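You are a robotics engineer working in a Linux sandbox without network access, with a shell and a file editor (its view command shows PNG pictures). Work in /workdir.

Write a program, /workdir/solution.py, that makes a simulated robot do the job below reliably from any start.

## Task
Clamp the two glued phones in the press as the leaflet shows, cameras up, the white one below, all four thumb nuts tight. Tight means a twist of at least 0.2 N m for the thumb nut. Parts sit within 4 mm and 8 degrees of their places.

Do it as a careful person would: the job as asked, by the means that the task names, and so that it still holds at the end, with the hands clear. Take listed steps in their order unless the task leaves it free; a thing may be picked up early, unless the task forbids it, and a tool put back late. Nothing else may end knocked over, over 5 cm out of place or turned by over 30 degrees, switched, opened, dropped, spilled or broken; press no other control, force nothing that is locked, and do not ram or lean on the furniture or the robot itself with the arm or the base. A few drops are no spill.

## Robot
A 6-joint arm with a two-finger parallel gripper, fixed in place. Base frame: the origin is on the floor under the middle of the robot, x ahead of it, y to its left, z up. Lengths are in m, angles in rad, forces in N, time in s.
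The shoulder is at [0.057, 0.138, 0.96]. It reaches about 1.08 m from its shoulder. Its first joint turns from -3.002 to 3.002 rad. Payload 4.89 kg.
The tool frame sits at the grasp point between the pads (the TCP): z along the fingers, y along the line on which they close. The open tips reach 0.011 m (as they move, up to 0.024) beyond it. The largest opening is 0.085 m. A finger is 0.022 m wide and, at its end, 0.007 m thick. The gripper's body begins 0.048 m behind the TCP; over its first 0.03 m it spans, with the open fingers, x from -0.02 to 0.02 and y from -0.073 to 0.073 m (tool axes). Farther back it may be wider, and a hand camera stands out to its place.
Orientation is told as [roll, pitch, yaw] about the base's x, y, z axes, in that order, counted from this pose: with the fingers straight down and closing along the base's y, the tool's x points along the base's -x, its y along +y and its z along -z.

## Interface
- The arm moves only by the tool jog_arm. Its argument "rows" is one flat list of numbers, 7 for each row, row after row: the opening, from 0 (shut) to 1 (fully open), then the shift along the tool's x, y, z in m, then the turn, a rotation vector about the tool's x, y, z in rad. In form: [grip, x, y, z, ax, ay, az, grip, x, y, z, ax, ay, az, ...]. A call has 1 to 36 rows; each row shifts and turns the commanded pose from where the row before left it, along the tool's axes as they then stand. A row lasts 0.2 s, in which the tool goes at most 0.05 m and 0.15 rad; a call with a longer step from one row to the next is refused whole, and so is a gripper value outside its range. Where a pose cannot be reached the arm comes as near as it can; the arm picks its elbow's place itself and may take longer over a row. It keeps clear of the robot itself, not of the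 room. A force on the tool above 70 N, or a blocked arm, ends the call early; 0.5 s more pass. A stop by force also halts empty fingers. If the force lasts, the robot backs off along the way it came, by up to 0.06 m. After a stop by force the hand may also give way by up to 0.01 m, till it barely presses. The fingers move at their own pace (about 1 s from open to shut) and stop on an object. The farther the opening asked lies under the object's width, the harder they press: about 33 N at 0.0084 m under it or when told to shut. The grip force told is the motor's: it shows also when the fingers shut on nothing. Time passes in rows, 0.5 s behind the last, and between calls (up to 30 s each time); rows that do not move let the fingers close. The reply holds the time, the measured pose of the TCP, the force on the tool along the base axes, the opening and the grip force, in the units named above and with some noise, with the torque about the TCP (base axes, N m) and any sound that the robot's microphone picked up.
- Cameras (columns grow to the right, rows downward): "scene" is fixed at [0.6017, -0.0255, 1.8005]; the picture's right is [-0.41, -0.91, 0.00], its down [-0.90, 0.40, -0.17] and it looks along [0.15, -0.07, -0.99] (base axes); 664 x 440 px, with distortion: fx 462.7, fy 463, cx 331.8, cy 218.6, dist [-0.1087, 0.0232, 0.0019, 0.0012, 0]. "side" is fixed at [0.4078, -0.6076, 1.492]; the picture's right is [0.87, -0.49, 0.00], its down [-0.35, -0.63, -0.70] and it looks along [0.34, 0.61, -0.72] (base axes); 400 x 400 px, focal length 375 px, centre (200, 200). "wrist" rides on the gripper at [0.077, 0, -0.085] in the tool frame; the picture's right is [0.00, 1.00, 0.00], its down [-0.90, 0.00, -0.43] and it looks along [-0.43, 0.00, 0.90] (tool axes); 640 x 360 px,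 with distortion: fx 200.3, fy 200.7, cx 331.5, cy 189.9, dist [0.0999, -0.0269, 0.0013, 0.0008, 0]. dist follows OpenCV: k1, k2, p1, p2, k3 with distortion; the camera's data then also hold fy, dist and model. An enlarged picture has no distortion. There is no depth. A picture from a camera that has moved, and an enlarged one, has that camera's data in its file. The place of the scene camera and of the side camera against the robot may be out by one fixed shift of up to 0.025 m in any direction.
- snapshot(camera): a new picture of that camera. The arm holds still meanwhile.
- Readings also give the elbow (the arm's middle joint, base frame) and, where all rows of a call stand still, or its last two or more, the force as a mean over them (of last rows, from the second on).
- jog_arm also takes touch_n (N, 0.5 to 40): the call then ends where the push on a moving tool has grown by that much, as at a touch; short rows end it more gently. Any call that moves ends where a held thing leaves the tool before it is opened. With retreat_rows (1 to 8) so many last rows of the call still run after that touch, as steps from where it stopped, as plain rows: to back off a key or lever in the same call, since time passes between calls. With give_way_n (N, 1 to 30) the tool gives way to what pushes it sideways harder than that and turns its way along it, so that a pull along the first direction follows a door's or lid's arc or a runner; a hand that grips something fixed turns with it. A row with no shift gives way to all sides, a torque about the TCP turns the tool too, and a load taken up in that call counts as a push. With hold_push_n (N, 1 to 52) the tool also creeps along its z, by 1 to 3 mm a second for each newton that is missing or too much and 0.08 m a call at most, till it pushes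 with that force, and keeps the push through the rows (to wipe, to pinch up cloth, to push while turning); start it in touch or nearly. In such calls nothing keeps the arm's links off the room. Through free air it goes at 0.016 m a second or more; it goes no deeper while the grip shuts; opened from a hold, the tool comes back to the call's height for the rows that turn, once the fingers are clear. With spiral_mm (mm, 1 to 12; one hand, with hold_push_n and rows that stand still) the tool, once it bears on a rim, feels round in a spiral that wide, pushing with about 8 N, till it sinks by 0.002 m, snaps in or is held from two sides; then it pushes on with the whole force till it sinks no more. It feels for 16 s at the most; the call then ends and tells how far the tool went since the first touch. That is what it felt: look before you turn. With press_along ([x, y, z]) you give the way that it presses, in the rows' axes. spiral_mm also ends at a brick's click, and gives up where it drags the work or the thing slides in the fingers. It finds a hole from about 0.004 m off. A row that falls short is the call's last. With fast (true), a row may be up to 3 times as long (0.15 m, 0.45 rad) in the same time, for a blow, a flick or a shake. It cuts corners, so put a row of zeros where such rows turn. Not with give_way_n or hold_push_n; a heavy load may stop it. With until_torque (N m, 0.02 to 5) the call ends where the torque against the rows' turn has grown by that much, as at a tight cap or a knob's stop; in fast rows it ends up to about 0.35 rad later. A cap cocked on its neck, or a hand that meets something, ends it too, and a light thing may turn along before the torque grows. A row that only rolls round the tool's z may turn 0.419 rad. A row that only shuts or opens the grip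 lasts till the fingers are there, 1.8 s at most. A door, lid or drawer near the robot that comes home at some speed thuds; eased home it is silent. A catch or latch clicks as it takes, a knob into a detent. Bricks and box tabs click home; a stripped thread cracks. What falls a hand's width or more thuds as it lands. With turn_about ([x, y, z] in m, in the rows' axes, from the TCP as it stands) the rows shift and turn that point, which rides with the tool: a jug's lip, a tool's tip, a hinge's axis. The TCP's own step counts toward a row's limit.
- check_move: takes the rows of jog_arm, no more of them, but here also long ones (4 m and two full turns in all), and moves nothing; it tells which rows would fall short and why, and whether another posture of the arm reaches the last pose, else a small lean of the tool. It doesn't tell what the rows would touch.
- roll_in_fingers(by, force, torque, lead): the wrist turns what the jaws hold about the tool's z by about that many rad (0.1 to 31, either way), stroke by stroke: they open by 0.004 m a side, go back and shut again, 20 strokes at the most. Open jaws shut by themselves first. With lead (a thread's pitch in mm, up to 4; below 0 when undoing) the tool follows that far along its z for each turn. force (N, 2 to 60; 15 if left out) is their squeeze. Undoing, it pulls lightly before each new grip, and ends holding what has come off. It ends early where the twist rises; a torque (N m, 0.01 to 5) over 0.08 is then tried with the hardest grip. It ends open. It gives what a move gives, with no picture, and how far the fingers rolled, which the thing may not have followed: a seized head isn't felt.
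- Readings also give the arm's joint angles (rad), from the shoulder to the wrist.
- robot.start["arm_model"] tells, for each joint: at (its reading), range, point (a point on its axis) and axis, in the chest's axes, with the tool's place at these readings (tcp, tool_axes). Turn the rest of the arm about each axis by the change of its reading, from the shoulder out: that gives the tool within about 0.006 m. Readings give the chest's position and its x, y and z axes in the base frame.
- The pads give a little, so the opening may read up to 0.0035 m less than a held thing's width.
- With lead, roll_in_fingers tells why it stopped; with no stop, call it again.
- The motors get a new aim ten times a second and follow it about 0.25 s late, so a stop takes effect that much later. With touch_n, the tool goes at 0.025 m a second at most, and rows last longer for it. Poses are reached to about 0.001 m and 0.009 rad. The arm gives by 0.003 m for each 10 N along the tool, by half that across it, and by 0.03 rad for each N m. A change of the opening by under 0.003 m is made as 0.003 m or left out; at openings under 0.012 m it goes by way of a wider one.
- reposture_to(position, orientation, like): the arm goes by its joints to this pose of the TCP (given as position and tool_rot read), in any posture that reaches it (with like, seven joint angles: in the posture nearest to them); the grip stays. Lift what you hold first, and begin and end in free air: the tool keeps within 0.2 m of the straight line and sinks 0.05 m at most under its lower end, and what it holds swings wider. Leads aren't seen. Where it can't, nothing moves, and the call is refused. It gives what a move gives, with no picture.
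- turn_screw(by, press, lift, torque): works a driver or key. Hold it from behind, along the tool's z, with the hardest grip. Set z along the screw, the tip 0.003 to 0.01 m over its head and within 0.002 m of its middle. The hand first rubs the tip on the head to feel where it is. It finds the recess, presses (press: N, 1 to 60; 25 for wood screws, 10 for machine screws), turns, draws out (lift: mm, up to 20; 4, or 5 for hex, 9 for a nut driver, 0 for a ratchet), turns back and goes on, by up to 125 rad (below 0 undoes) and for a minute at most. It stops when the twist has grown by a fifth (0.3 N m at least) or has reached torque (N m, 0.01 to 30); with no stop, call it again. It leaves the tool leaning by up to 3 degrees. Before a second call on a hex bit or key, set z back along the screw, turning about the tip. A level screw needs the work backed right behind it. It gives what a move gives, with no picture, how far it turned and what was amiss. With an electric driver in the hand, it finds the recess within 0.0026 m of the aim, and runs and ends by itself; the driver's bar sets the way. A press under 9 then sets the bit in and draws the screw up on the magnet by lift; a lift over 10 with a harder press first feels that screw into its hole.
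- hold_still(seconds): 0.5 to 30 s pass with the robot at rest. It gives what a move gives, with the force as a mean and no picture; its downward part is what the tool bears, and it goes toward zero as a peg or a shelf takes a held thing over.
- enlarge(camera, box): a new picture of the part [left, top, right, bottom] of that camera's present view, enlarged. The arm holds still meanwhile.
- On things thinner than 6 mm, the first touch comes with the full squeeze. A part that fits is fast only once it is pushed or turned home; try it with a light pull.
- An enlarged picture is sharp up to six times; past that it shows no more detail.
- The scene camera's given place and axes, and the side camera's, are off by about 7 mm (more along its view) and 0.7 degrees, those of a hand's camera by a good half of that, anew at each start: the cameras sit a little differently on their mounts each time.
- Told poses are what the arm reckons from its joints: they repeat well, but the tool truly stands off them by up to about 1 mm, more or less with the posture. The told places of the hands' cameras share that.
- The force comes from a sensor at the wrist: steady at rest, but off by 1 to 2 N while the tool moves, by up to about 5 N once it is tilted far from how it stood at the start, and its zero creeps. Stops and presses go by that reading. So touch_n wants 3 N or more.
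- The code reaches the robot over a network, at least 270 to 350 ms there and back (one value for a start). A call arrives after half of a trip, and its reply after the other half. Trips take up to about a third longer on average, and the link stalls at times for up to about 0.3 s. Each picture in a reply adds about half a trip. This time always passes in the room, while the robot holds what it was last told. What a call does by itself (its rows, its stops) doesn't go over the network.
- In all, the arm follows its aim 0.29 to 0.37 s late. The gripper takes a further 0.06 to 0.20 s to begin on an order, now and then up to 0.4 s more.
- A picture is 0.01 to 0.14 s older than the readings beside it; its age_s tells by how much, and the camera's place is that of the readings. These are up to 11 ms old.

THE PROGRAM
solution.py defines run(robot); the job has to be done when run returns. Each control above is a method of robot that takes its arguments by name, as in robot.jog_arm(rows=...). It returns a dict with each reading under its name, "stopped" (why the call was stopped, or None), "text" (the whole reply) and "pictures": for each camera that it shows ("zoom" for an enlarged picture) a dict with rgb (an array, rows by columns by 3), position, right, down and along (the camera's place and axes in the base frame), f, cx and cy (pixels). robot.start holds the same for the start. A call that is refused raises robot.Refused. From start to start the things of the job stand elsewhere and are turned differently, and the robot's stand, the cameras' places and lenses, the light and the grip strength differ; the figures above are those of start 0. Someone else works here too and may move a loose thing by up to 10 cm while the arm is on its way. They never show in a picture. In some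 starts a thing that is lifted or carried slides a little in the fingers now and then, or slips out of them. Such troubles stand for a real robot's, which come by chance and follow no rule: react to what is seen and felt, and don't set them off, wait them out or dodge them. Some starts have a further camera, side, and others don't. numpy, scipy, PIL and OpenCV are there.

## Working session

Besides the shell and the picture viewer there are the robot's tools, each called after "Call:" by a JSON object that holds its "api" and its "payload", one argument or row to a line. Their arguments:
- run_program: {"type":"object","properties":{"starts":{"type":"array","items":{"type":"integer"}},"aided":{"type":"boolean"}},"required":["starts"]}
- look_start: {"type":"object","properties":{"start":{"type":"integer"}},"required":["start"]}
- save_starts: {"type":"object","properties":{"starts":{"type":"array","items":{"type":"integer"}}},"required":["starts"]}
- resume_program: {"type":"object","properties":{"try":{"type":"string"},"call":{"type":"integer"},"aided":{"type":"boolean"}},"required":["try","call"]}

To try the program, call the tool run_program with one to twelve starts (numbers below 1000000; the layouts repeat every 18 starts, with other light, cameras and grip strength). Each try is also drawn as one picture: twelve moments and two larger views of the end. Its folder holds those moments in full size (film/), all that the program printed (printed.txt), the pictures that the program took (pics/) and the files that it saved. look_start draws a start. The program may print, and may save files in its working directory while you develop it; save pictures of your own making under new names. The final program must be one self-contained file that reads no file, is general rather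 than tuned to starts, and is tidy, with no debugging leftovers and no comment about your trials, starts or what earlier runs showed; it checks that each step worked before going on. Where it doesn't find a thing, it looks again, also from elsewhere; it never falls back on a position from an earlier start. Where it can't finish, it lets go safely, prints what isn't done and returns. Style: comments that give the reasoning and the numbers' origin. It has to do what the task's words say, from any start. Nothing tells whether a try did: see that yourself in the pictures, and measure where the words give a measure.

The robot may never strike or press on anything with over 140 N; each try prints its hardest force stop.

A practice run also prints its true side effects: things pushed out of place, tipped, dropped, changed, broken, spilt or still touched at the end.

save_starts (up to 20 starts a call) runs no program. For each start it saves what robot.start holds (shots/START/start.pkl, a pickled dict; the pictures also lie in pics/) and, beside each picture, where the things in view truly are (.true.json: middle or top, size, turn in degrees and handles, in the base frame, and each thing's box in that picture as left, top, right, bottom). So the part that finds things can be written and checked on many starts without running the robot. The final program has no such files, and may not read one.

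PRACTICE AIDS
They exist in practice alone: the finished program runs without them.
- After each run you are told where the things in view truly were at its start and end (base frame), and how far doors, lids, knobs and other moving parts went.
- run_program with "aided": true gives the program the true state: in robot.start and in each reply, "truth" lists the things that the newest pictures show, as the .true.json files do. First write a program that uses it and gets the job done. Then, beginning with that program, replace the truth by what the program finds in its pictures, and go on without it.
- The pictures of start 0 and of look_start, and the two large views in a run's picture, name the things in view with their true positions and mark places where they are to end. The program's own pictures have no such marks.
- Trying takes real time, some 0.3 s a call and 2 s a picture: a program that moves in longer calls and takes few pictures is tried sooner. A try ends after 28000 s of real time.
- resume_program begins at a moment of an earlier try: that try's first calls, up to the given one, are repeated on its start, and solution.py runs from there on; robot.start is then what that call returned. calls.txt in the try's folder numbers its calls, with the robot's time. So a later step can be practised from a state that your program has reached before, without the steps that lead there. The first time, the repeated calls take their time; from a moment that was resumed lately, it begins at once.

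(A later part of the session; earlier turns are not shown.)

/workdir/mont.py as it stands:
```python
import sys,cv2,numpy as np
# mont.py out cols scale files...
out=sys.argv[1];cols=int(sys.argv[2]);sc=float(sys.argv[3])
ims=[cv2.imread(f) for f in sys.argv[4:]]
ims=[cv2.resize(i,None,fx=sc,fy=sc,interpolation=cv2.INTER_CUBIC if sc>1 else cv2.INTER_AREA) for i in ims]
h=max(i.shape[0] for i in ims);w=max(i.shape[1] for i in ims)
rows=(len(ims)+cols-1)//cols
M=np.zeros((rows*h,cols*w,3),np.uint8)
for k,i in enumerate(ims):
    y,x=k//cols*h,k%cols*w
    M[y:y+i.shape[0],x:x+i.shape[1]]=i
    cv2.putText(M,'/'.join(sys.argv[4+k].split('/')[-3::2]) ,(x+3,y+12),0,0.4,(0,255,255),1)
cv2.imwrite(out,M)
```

View /workdir/v/a.png

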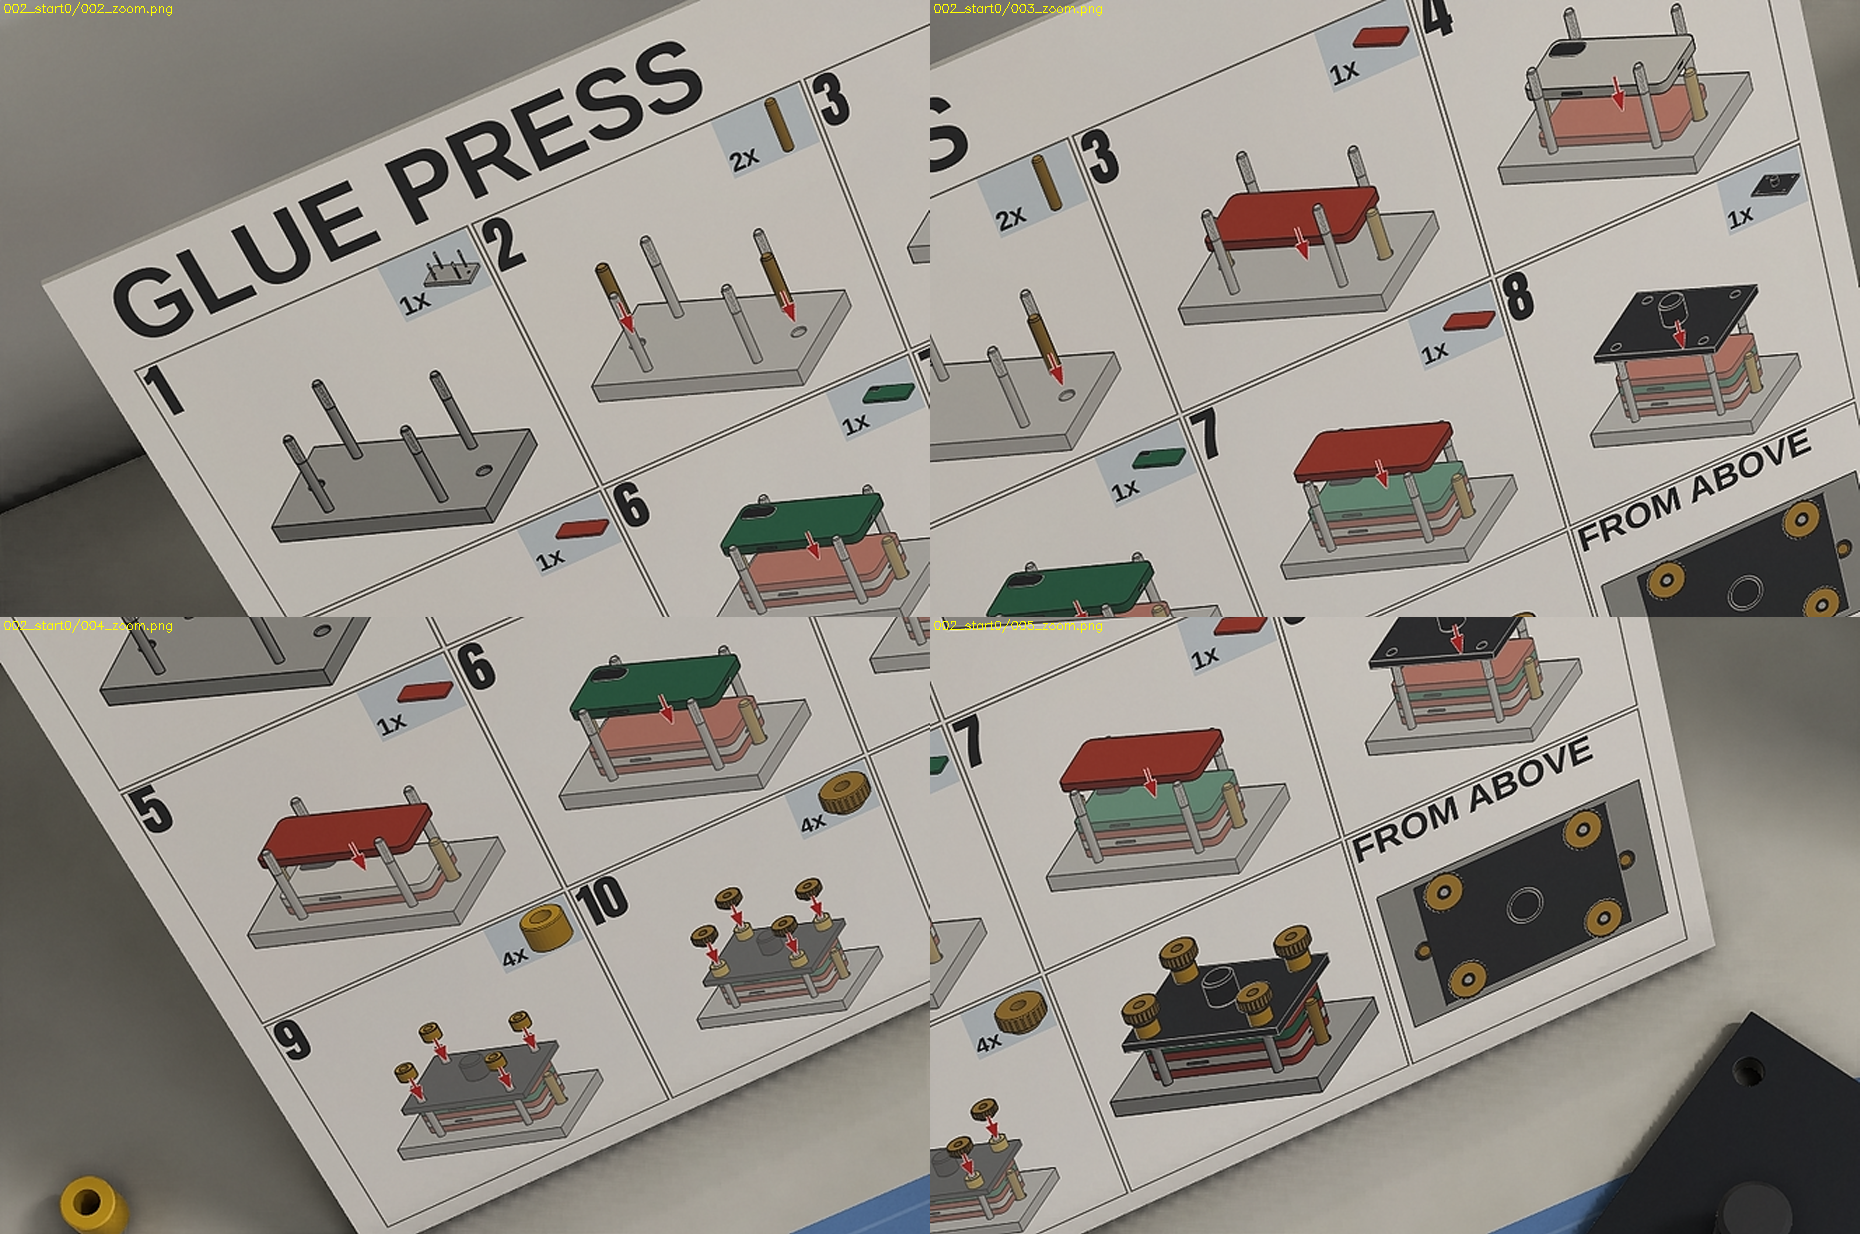

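View /workdir/v/b.png

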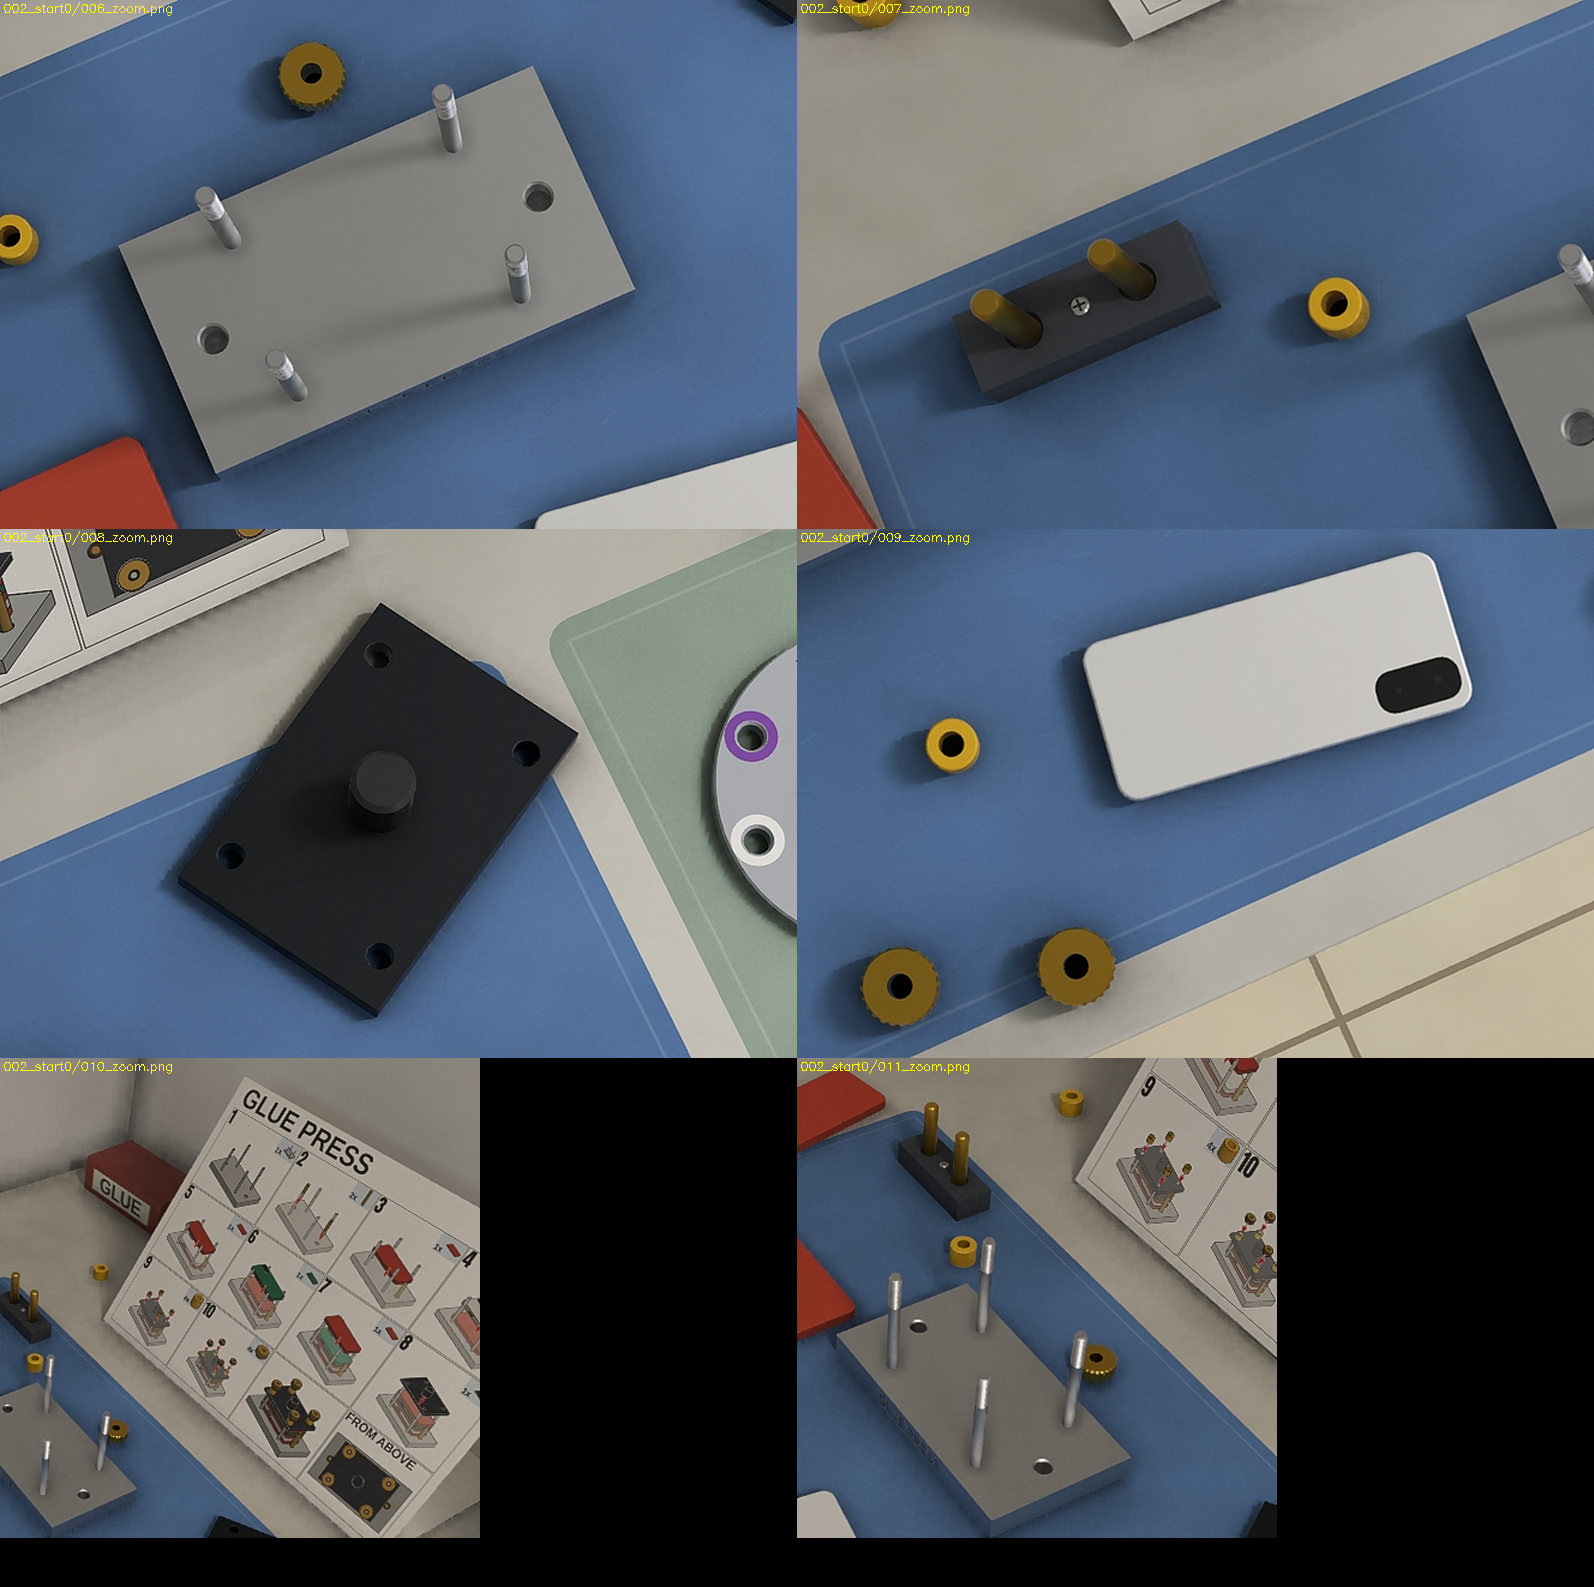

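```bash
cd /workdir; python3 mont.py v/a.png 3 1 $(for i in 0 1 2 3 4 5 6 7 8; do echo shots/$i/pics/000_scene.png; done); python3 mont.py v/b.png 3 1 $(for i in 9 10 11 12 13 14 15 16 17; do echo shots/$i/pics/000_scene.png; done); python3 - <<'E'
import pickle,json,numpy as np
for i in range(18):
    s=pickle.load(open(f'shots/{i}/start.pkl','rb'))
    print(i,s['position'],s['tool_rot'],s['chest position'],s['joint angles'],list(s['pictures']), s['pictures']['scene']['position'],round(s['pictures']['scene']['f']),s['pictures']['scene']['rgb'].shape,round(s['pictures']['wrist']['f']),s['pictures']['wrist']['rgb'].shape)
    t=json.load(open(f'shots/{i}/pics/000_scene.true.json'))['things']
    print('   ',len(t),' '.join(f"{x['name'].split()[-1]}({x['centre'][0]:.2f},{x['centre'][1]:.2f},{x['foot_top_z'][0]},{x['yaw']:.0f})" for x in t))
    print('   ',set((x['name'],tuple(x['size'])) for x in t))
E
```

```text
0 [0.5412, 0.1467, 1.0081] [0.002, 0.0, 0.002] [-0.0, 0.0001, 0.9599] [0.024, 0.038, 0.0, 1.883, 1.922, 1.569, 0.024] ['scene', 'wrist', 'side'] [ 0.6017 -0.0255  1.8005] 463 (440, 664, 3) 200 (360, 640, 3)
    16 pad(0.69,0.25,0.73,86) phone(0.69,-0.10,0.73,82) pad(0.79,0.15,0.73,-90) phone(0.75,-0.27,0.73,-107) pad(0.89,0.29,0.73,10) plate(0.94,-0.26,0.73,-59) pin(0.94,0.20,0.734,-90) pin(0.94,0.15,0.734,-90) sleeve(1.08,0.20,0.73,178) sleeve(0.62,-0.31,0.73,-13) sleeve(0.91,0.10,0.73,-9) sleeve(0.71,0.01,0.73,-59) nut(0.64,0.06,0.73,-98) nut(0.62,0.00,0.73,107) nut(0.93,-0.04,0.73,130) nut(0.66,-0.24,0.73,-171)
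    {('thumb nut', (0.027, 0.027, 0.015)), ('glued phone', (0.128, 0.057, 0.01)), ('stop pin', (0.01, 0.01, 0.054)), ('press plate', (0.132, 0.09, 0.032)), ('silicone pad', (0.128, 0.057, 0.008)), ('buffer sleeve', (0.018, 0.018, 0.014))}
1 [0.4894, -0.3047, 1.0481] [-0.002, 0.0, 0.0] [0.0, -0.0001, 0.9601] [-0.874, 0.066, 0.0, 1.745, 1.813, 1.573, -0.873] ['scene', 'wrist', 'side'] [ 0.5137 -0.0148  1.7901] 448 (440, 664, 3) 200 (360, 640, 3)
    16 pad(0.61,0.19,0.73,180) phone(0.62,-0.22,0.73,-94) pad(0.73,0.15,0.73,-93) phone(0.72,-0.25,0.73,97) pad(0.74,0.33,0.73,-173) plate(0.85,-0.27,0.73,-69) pin(0.90,0.20,0.734,-90) pin(0.90,0.15,0.734,-90) sleeve(0.82,0.13,0.73,92) sleeve(0.58,-0.07,0.73,-141) sleeve(0.86,0.10,0.73,16) sleeve(0.64,0.12,0.73,96) nut(0.65,-0.01,0.73,46) nut(0.58,0.27,0.73,10) nut(0.58,0.07,0.73,-137) nut(0.69,-0.12,0.73,-90)
    {('thumb nut', (0.027, 0.027, 0.015)), ('glued phone', (0.128, 0.057, 0.01)), ('stop pin', (0.01, 0.01, 0.054)), ('press plate', (0.132, 0.09, 0.032)), ('silicone pad', (0.128, 0.057, 0.008)), ('buffer sleeve', (0.018, 0.018, 0.014))}
2 [0.5338, -0.0655, 1.0188] [0.0, 0.0, 0.0] [-0.0001, 0.0002, 0.9602] [-0.422, -0.03, 0.0, 1.923, 1.894, 1.571, -0.422] ['scene', 'wrist', 'side'] [0.435  0.2013 1.7642] 443 (440, 664, 3) 200 (360, 640, 3)
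    16 pad(0.58,0.19,0.73,-96) phone(0.59,-0.18,0.73,-91) pad(0.68,0.20,0.73,-86) phone(0.67,-0.18,0.73,-101) pad(0.73,0.40,0.73,0) plate(0.80,-0.23,0.73,-112) pin(0.84,0.24,0.734,-90) pin(0.84,0.20,0.734,-90) sleeve(0.76,0.23,0.73,-153) sleeve(0.75,0.17,0.73,53) sleeve(0.53,0.06,0.73,-28) sleeve(0.64,0.06,0.73,-16) nut(0.62,-0.01,0.73,86) nut(0.55,-0.05,0.73,-31) nut(0.52,-0.12,0.73,130) nut(0.84,-0.08,0.73,-109)
    {('thumb nut', (0.027, 0.027, 0.015)), ('glued phone', (0.128, 0.057, 0.01)), ('stop pin', (0.01, 0.01, 0.054)), ('press plate', (0.132, 0.09, 0.032)), ('silicone pad', (0.128, 0.057, 0.008)), ('buffer sleeve', (0.018, 0.018, 0.014))}
3 [0.5013, -0.268, 1.0725] [0.002, 0.002, 0.002] [0.0001, 0.0001, 0.9601] [-0.808, 0.031, 0.0, 1.719, 1.749, 1.571, -0.81] ['scene', 'wrist', 'side'] [ 0.5396 -0.1109  1.7716] 435 (440, 664, 3) 200 (360, 640, 3)
    16 pad(0.62,0.11,0.73,-77) phone(0.61,-0.41,0.73,-97) pad(0.71,0.04,0.73,-85) phone(0.72,-0.39,0.73,-84) pad(0.92,0.16,0.73,-9) plate(0.85,-0.42,0.73,29) pin(0.90,0.04,0.734,-90) pin(0.90,0.01,0.734,-90) sleeve(0.56,-0.32,0.73,-37) sleeve(0.69,-0.07,0.73,-88) sleeve(0.82,0.03,0.73,28) sleeve(0.92,-0.30,0.73,7) nut(0.64,-0.00,0.73,-97) nut(0.69,-0.17,0.73,-154) nut(0.59,-0.18,0.73,-78) nut(0.68,-0.28,0.73,117)
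    {('thumb nut', (0.027, 0.027, 0.015)), ('glued phone', (0.128, 0.057, 0.01)), ('stop pin', (0.01, 0.01, 0.054)), ('press plate', (0.132, 0.09, 0.032)), ('silicone pad', (0.128, 0.057, 0.008)), ('buffer sleeve', (0.018, 0.018, 0.014))}
4 [0.5341, -0.1703, 1.0013] [0.0, 0.0, 0.0] [0.0001, -0.0, 0.96] [-0.614, 0.047, 0.0, 1.894, 1.939, 1.571, -0.613] ['scene', 'wrist', 'side'] [ 0.2879 -0.4562  1.7602] 454 (440, 664, 3) 200 (360, 640, 3)
    16 pad(0.49,-0.42,0.73,116) phone(0.23,-0.63,0.73,-131) pad(0.61,-0.33,0.73,-108) phone(0.31,-0.69,0.73,-141) pad(0.69,-0.48,0.73,-140) plate(0.35,-0.81,0.73,-123) pin(0.73,-0.53,0.734,-135) pin(0.71,-0.56,0.734,-135) sleeve(0.40,-0.60,0.73,58) sleeve(0.34,-0.46,0.73,-126) sleeve(0.40,-0.89,0.73,-2) sleeve(0.13,-0.68,0.73,-60) nut(0.60,-0.47,0.73,150) nut(0.38,-0.54,0.73,-100) nut(0.52,-0.76,0.73,104) nut(0.41,-0.49,0.73,-23)
    {('thumb nut', (0.027, 0.027, 0.015)), ('glued phone', (0.128, 0.057, 0.01)), ('stop pin', (0.01, 0.01, 0.054)), ('press plate', (0.132, 0.09, 0.032)), ('silicone pad', (0.128, 0.057, 0.008)), ('buffer sleeve', (0.018, 0.018, 0.014))}
5 [0.5566, -0.0667, 1.0712] [0.0, 0.0, 0.0] [-0.0001, 0.0001, 0.9602] [-0.405, -0.007, 0.0, 1.761, 1.754, 1.571, -0.405] ['scene', 'wrist', 'side'] [0.6103 0.1639 1.6976] 410 (440, 664, 3) 200 (360, 640, 3)
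    16 pad(0.61,0.10,0.73,-108) phone(0.60,-0.30,0.73,-65) pad(0.72,0.07,0.73,-84) phone(0.70,-0.34,0.73,-89) pad(0.83,0.10,0.73,-90) plate(0.85,-0.34,0.73,-98) pin(0.90,0.10,0.734,-90) pin(0.90,0.06,0.734,-90) sleeve(0.76,0.22,0.73,-90) sleeve(0.89,-0.16,0.73,-121) sleeve(0.67,-0.18,0.73,-10) sleeve(0.69,-0.22,0.73,11) nut(0.70,-0.14,0.73,-88) nut(0.65,-0.06,0.73,-124) nut(0.59,-0.14,0.73,40) nut(0.90,-0.22,0.73,28)
    {('thumb nut', (0.027, 0.027, 0.015)), ('glued phone', (0.128, 0.057, 0.01)), ('stop pin', (0.01, 0.01, 0.054)), ('press plate', (0.132, 0.09, 0.032)), ('silicone pad', (0.128, 0.057, 0.008)), ('buffer sleeve', (0.018, 0.018, 0.014))}
6 [0.4836, -0.14, 1.0665] [0.0, 0.0, 0.0] [-0.0, 0.0001, 0.96] [-0.625, -0.141, 0.0, 1.897, 1.758, 1.571, -0.625] ['scene', 'wrist', 'side'] [ 0.5128 -0.2334  1.7564] 496 (440, 664, 3) 200 (360, 640, 3)
    16 pad(0.56,0.21,0.73,-57) phone(0.56,-0.27,0.73,-55) pad(0.72,0.28,0.73,4) phone(0.68,-0.20,0.73,-95) pad(0.97,0.25,0.73,100) plate(0.80,-0.23,0.73,-116) pin(0.84,0.20,0.734,-90) pin(0.84,0.15,0.734,-90) sleeve(0.69,0.14,0.73,19) sleeve(0.76,0.09,0.73,145) sleeve(0.57,-0.08,0.73,-54) sleeve(0.65,-0.34,0.73,96) nut(0.57,0.01,0.73,131) nut(0.64,0.10,0.73,-134) nut(0.66,0.20,0.73,-98) nut(0.61,-0.09,0.73,164)
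    {('thumb nut', (0.027, 0.027, 0.015)), ('glued phone', (0.128, 0.057, 0.01)), ('stop pin', (0.01, 0.01, 0.054)), ('press plate', (0.132, 0.09, 0.032)), ('silicone pad', (0.128, 0.057, 0.008)), ('buffer sleeve', (0.018, 0.018, 0.014))}
7 [0.5151, -0.2063, 0.9998] [-0.002, -0.002, 0.002] [-0.0001, -0.0001, 0.96] [-0.696, 0.038, 0.0, 1.906, 1.946, 1.571, -0.698] ['scene', 'wrist', 'side'] [0.747  0.0666 1.7404] 455 (440, 664, 3) 200 (360, 640, 3)
    16 pad(0.65,0.27,0.73,-91) phone(0.61,-0.25,0.73,-2) pad(0.73,0.27,0.73,-87) phone(0.73,-0.16,0.73,-93) pad(0.81,0.27,0.73,-84) plate(0.85,-0.24,0.73,-1) pin(0.90,0.24,0.734,-90) pin(0.90,0.20,0.734,-90) sleeve(0.89,-0.02,0.73,-78) sleeve(0.66,-0.08,0.73,18) sleeve(0.89,0.15,0.73,-69) sleeve(0.56,-0.17,0.73,-90) nut(0.67,0.02,0.73,23) nut(0.80,0.15,0.73,-44) nut(0.59,-0.07,0.73,-164) nut(0.82,-0.12,0.73,-145)
    {('thumb nut', (0.027, 0.027, 0.015)), ('glued phone', (0.128, 0.057, 0.01)), ('stop pin', (0.01, 0.01, 0.054)), ('press plate', (0.132, 0.09, 0.032)), ('silicone pad', (0.128, 0.057, 0.008)), ('buffer sleeve', (0.018, 0.018, 0.014))}
8 [0.3229, 0.3473, 1.0229] [0.0, 0.0, 0.0] [0.0, -0.0002, 0.9599] [0.609, -0.143, 0.0, 2.012, 1.871, 1.571, 0.609] ['scene', 'wrist', 'side'] [ 0.3898 -0.0243  1.7633] 522 (440, 664, 3) 200 (360, 640, 3)
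    16 pad(0.66,0.30,0.73,-50) phone(0.51,-0.23,0.73,-107) pad(0.87,0.30,0.73,72) phone(0.62,-0.23,0.73,-91) pad(0.56,0.06,0.73,81) plate(0.74,-0.22,0.73,-120) pin(0.80,0.20,0.734,-90) pin(0.80,0.15,0.734,-90) sleeve(0.66,0.12,0.73,-95) sleeve(0.59,-0.13,0.73,-100) sleeve(0.76,0.09,0.73,96) sleeve(0.70,-0.34,0.73,134) nut(0.67,0.17,0.73,-145) nut(0.49,0.14,0.73,14) nut(0.49,-0.08,0.73,26) nut(0.58,-0.07,0.73,-76)
    {('thumb nut', (0.027, 0.027, 0.015)), ('glued phone', (0.128, 0.057, 0.01)), ('stop pin', (0.01, 0.01, 0.054)), ('press plate', (0.132, 0.09, 0.032)), ('silicone pad', (0.128, 0.057, 0.008)), ('buffer sleeve', (0.018, 0.018, 0.014))}
9 [0.5495, 0.1096, 1.0442] [0.0, 0.0, 0.002] [-0.0001, 0.0002, 0.9599] [-0.051, 0.01, 0.0, 1.817, 1.827, 1.571, -0.051] ['scene', 'wrist', 'side'] [ 0.5019 -0.1651  1.7355] 445 (440, 664, 3) 200 (360, 640, 3)
    16 pad(0.63,0.20,0.73,-172) phone(0.59,-0.37,0.73,-87) pad(0.67,0.07,0.73,-88) phone(0.69,-0.32,0.73,-87) pad(0.77,0.06,0.73,-98) plate(0.80,-0.33,0.73,-2) pin(0.84,0.10,0.734,-90) pin(0.84,0.06,0.734,-90) sleeve(0.55,0.02,0.73,30) sleeve(0.56,-0.05,0.73,89) sleeve(0.60,0.01,0.73,-163) sleeve(0.61,0.12,0.73,-112) nut(0.60,-0.17,0.73,-25) nut(0.59,-0.26,0.73,22) nut(0.62,-0.08,0.73,52) nut(0.52,-0.10,0.73,122)
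    {('thumb nut', (0.027, 0.027, 0.015)), ('glued phone', (0.128, 0.057, 0.01)), ('stop pin', (0.01, 0.01, 0.054)), ('press plate', (0.132, 0.09, 0.032)), ('silicone pad', (0.128, 0.057, 0.008)), ('buffer sleeve', (0.018, 0.018, 0.014))}
10 [0.4413, -0.2174, 0.9901] [-0.002, 0.0, 0.0] [-0.0001, 0.0, 0.9601] [-0.827, -0.103, 0.0, 2.068, 1.965, 1.573, -0.827] ['scene', 'wrist', 'side'] [ 0.5476 -0.0392  1.7532] 428 (440, 664, 3) 200 (360, 640, 3)
    16 pad(0.64,0.23,0.73,-101) phone(0.62,-0.29,0.73,71) pad(0.73,0.16,0.73,-89) phone(0.71,-0.32,0.73,-91) pad(0.81,0.14,0.73,-88) plate(0.83,-0.31,0.73,97) pin(0.90,0.14,0.734,-90) pin(0.90,0.10,0.734,-90) sleeve(0.88,-0.11,0.73,47) sleeve(0.60,-0.19,0.73,-84) sleeve(0.63,-0.08,0.73,-54) sleeve(0.62,-0.03,0.73,-85) nut(0.68,-0.03,0.73,-8) nut(0.64,0.13,0.73,-138) nut(0.58,0.11,0.73,-156) nut(0.66,-0.14,0.73,136)
    {('thumb nut', (0.027, 0.027, 0.015)), ('glued phone', (0.128, 0.057, 0.01)), ('stop pin', (0.01, 0.01, 0.054)), ('press plate', (0.132, 0.09, 0.032)), ('silicone pad', (0.128, 0.057, 0.008)), ('buffer sleeve', (0.018, 0.018, 0.014))}
11 [0.5824, -0.0925, 1.041] [0.0, 0.002, 0.0] [-0.0, -0.0002, 0.96] [-0.431, 0.082, 0.0, 1.749, 1.829, 1.571, -0.431] ['scene', 'wrist', 'side'] [0.3505 0.2629 1.7001] 403 (440, 664, 3) 200 (360, 640, 3)
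    16 pad(0.51,0.19,0.73,100) phone(0.54,-0.24,0.73,81) pad(0.62,0.19,0.73,-97) phone(0.64,-0.23,0.73,-89) pad(0.86,0.31,0.73,-25) plate(0.74,-0.23,0.73,-82) pin(0.80,0.20,0.734,-90) pin(0.80,0.15,0.734,-90) sleeve(0.78,-0.10,0.73,-113) sleeve(0.81,-0.02,0.73,-14) sleeve(0.77,0.00,0.73,102) sleeve(0.53,0.02,0.73,150) nut(0.57,-0.01,0.73,-170) nut(0.71,0.16,0.73,-175) nut(0.47,-0.04,0.73,-1) nut(0.57,-0.10,0.73,74)
    {('thumb nut', (0.027, 0.027, 0.015)), ('glued phone', (0.128, 0.057, 0.01)), ('stop pin', (0.01, 0.01, 0.054)), ('press plate', (0.132, 0.09, 0.032)), ('silicone pad', (0.128, 0.057, 0.008)), ('buffer sleeve', (0.018, 0.018, 0.014))}
12 [0.6251, 0.0409, 1.0501] [0.0, -0.002, 0.002] [0.0001, -0.0001, 0.9598] [-0.168, 0.161, 0.0, 1.635, 1.798, 1.571, -0.168] ['scene', 'wrist', 'side'] [ 0.8953 -0.1241  2.0986] 537 (440, 664, 3) 200 (360, 640, 3)
    16 pad(0.61,0.25,0.73,115) phone(0.58,-0.21,0.73,-84) pad(0.98,0.22,0.73,-21) phone(0.67,-0.30,0.73,-93) pad(0.74,0.20,0.73,79) plate(0.79,-0.30,0.73,-104) pin(0.84,0.14,0.734,-90) pin(0.84,0.10,0.734,-90) sleeve(0.59,-0.08,0.73,-85) sleeve(0.65,-0.10,0.73,-56) sleeve(0.59,0.04,0.73,-25) sleeve(0.84,-0.14,0.73,165) nut(0.65,0.13,0.73,3) nut(0.79,0.09,0.73,75) nut(0.69,0.06,0.73,29) nut(0.52,-0.34,0.73,44)
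    {('thumb nut', (0.027, 0.027, 0.015)), ('glued phone', (0.128, 0.057, 0.01)), ('stop pin', (0.01, 0.01, 0.054)), ('press plate', (0.132, 0.09, 0.032)), ('silicone pad', (0.128, 0.057, 0.008)), ('buffer sleeve', (0.018, 0.018, 0.014))}
13 [0.3506, 0.3192, 1.0541] [0.0, -0.002, 0.0] [0.0002, -0.0001, 0.96] [0.517, -0.173, 0.0, 1.957, 1.784, 1.571, 0.517] ['scene', 'wrist', 'side'] [0.4161 0.1259 1.7545] 510 (440, 664, 3) 200 (360, 640, 3)
    16 pad(0.58,0.17,0.73,-92) phone(0.58,-0.15,0.73,-102) pad(0.68,0.17,0.73,-91) phone(0.69,-0.24,0.73,-85) pad(0.76,0.17,0.73,-88) plate(0.81,-0.26,0.73,-84) pin(0.84,0.20,0.734,-90) pin(0.84,0.15,0.734,-90) sleeve(0.90,0.27,0.73,-127) sleeve(0.73,0.29,0.73,-9) sleeve(0.64,-0.04,0.73,-63) sleeve(0.85,0.10,0.73,-19) nut(0.51,0.15,0.73,162) nut(0.57,-0.02,0.73,-11) nut(0.64,0.01,0.73,87) nut(0.83,0.05,0.73,-165)
    {('thumb nut', (0.027, 0.027, 0.015)), ('glued phone', (0.128, 0.057, 0.01)), ('stop pin', (0.01, 0.01, 0.054)), ('press plate', (0.132, 0.09, 0.032)), ('silicone pad', (0.128, 0.057, 0.008)), ('buffer sleeve', (0.018, 0.018, 0.014))}
14 [0.5603, -0.0226, 1.0758] [0.0, 0.0, 0.0] [0.0002, -0.0001, 0.9599] [-0.316, -0.009, 0.0, 1.752, 1.744, 1.571, -0.316] ['scene', 'wrist', 'side'] [ 0.5115 -0.2976  1.765 ] 503 (440, 664, 3) 200 (360, 640, 3)
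    16 pad(0.69,0.07,0.73,-95) phone(0.66,-0.30,0.73,126) pad(0.82,0.05,0.73,-91) phone(0.77,-0.32,0.73,-89) pad(0.91,0.21,0.73,-169) plate(0.87,-0.38,0.73,-85) pin(0.94,0.10,0.734,-90) pin(0.94,0.06,0.734,-90) sleeve(0.93,-0.14,0.73,60) sleeve(0.61,-0.04,0.73,114) sleeve(0.78,0.19,0.73,24) sleeve(0.97,-0.43,0.73,106) nut(0.69,-0.07,0.73,-81) nut(0.74,-0.19,0.73,-133) nut(0.69,-0.12,0.73,-125) nut(0.69,-0.18,0.73,113)
    {('thumb nut', (0.027, 0.027, 0.015)), ('glued phone', (0.128, 0.057, 0.01)), ('stop pin', (0.01, 0.01, 0.054)), ('press plate', (0.132, 0.09, 0.032)), ('silicone pad', (0.128, 0.057, 0.008)), ('buffer sleeve', (0.018, 0.018, 0.014))}
15 [0.4421, -0.3745, 1.0214] [0.002, 0.0, 0.0] [0.0001, 0.0002, 0.9601] [-1.028, 0.105, 0.0, 1.773, 1.878, 1.571, -1.028] ['scene', 'wrist', 'side'] [ 0.5129 -0.0433  1.7285] 421 (440, 664, 3) 200 (360, 640, 3)
    16 pad(0.58,0.25,0.73,-92) phone(0.56,-0.21,0.73,-83) pad(0.67,0.22,0.73,-88) phone(0.64,-0.21,0.73,-93) pad(0.76,0.25,0.73,-74) plate(0.79,-0.17,0.73,-104) pin(0.84,0.24,0.734,-90) pin(0.84,0.20,0.734,-90) sleeve(0.58,0.15,0.73,109) sleeve(0.71,-0.29,0.73,-103) sleeve(0.51,0.28,0.73,73) sleeve(0.79,0.14,0.73,-161) nut(0.55,0.03,0.73,163) nut(0.57,-0.07,0.73,-99) nut(0.61,0.11,0.73,-98) nut(0.52,-0.09,0.73,2)
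    {('thumb nut', (0.027, 0.027, 0.015)), ('glued phone', (0.128, 0.057, 0.01)), ('stop pin', (0.01, 0.01, 0.054)), ('press plate', (0.132, 0.09, 0.032)), ('silicone pad', (0.128, 0.057, 0.008)), ('buffer sleeve', (0.018, 0.018, 0.014))}
16 [0.6041, 0.1535, 1.0469] [0.0, 0.002, 0.0] [-0.0001, -0.0002, 0.9601] [0.035, 0.161, 0.0, 1.644, 1.803, 1.571, 0.035] ['scene', 'wrist', 'side'] [ 0.4643 -0.2797  1.7477] 484 (440, 664, 3) 200 (360, 640, 3)
    16 pad(0.62,0.18,0.73,-90) phone(0.63,-0.37,0.73,-107) pad(0.67,0.03,0.73,91) phone(0.73,-0.36,0.73,-86) pad(0.96,0.20,0.73,94) plate(0.83,-0.38,0.73,-91) pin(0.90,0.10,0.734,-90) pin(0.90,0.06,0.734,-90) sleeve(0.60,0.07,0.73,-42) sleeve(0.68,-0.23,0.73,-118) sleeve(0.67,-0.07,0.73,116) sleeve(0.63,-0.07,0.73,-94) nut(0.89,-0.12,0.73,104) nut(0.70,-0.13,0.73,-111) nut(0.69,-0.19,0.73,-174) nut(0.62,-0.17,0.73,117)
    {('thumb nut', (0.027, 0.027, 0.015)), ('glued phone', (0.128, 0.057, 0.01)), ('stop pin', (0.01, 0.01, 0.054)), ('press plate', (0.132, 0.09, 0.032)), ('silicone pad', (0.128, 0.057, 0.008)), ('buffer sleeve', (0.018, 0.018, 0.014))}
17 [0.3812, 0.4099, 1.022] [-0.002, 0.0, 0.0] [0.0, 0.0002, 0.9598] [0.646, 0.072, 0.0, 1.81, 1.881, 1.573, 0.646] ['scene', 'wrist', 'side'] [0.424  0.1924 1.755 ] 475 (440, 664, 3) 200 (360, 640, 3)
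    16 pad(0.64,0.24,0.73,-85) phone(0.63,-0.23,0.73,-77) pad(0.73,0.23,0.73,102) phone(0.73,-0.17,0.73,-83) pad(0.83,0.21,0.73,-89) plate(0.86,-0.22,0.73,-119) pin(0.90,0.24,0.734,-90) pin(0.90,0.20,0.734,-90) sleeve(0.91,0.08,0.73,144) sleeve(0.59,-0.07,0.73,118) sleeve(0.60,0.12,0.73,-165) sleeve(0.87,-0.09,0.73,-82) nut(0.68,0.04,0.73,-109) nut(0.67,0.12,0.73,110) nut(0.56,0.29,0.73,38) nut(0.67,-0.07,0.73,-175)
    {('thumb nut', (0.027, 0.027, 0.015)), ('glued phone', (0.128, 0.057, 0.01)), ('stop pin', (0.01, 0.01, 0.054)), ('press plate', (0.132, 0.09, 0.032)), ('silicone pad', (0.128, 0.057, 0.008)), ('buffer sleeve', (0.018, 0.018, 0.014))}
```

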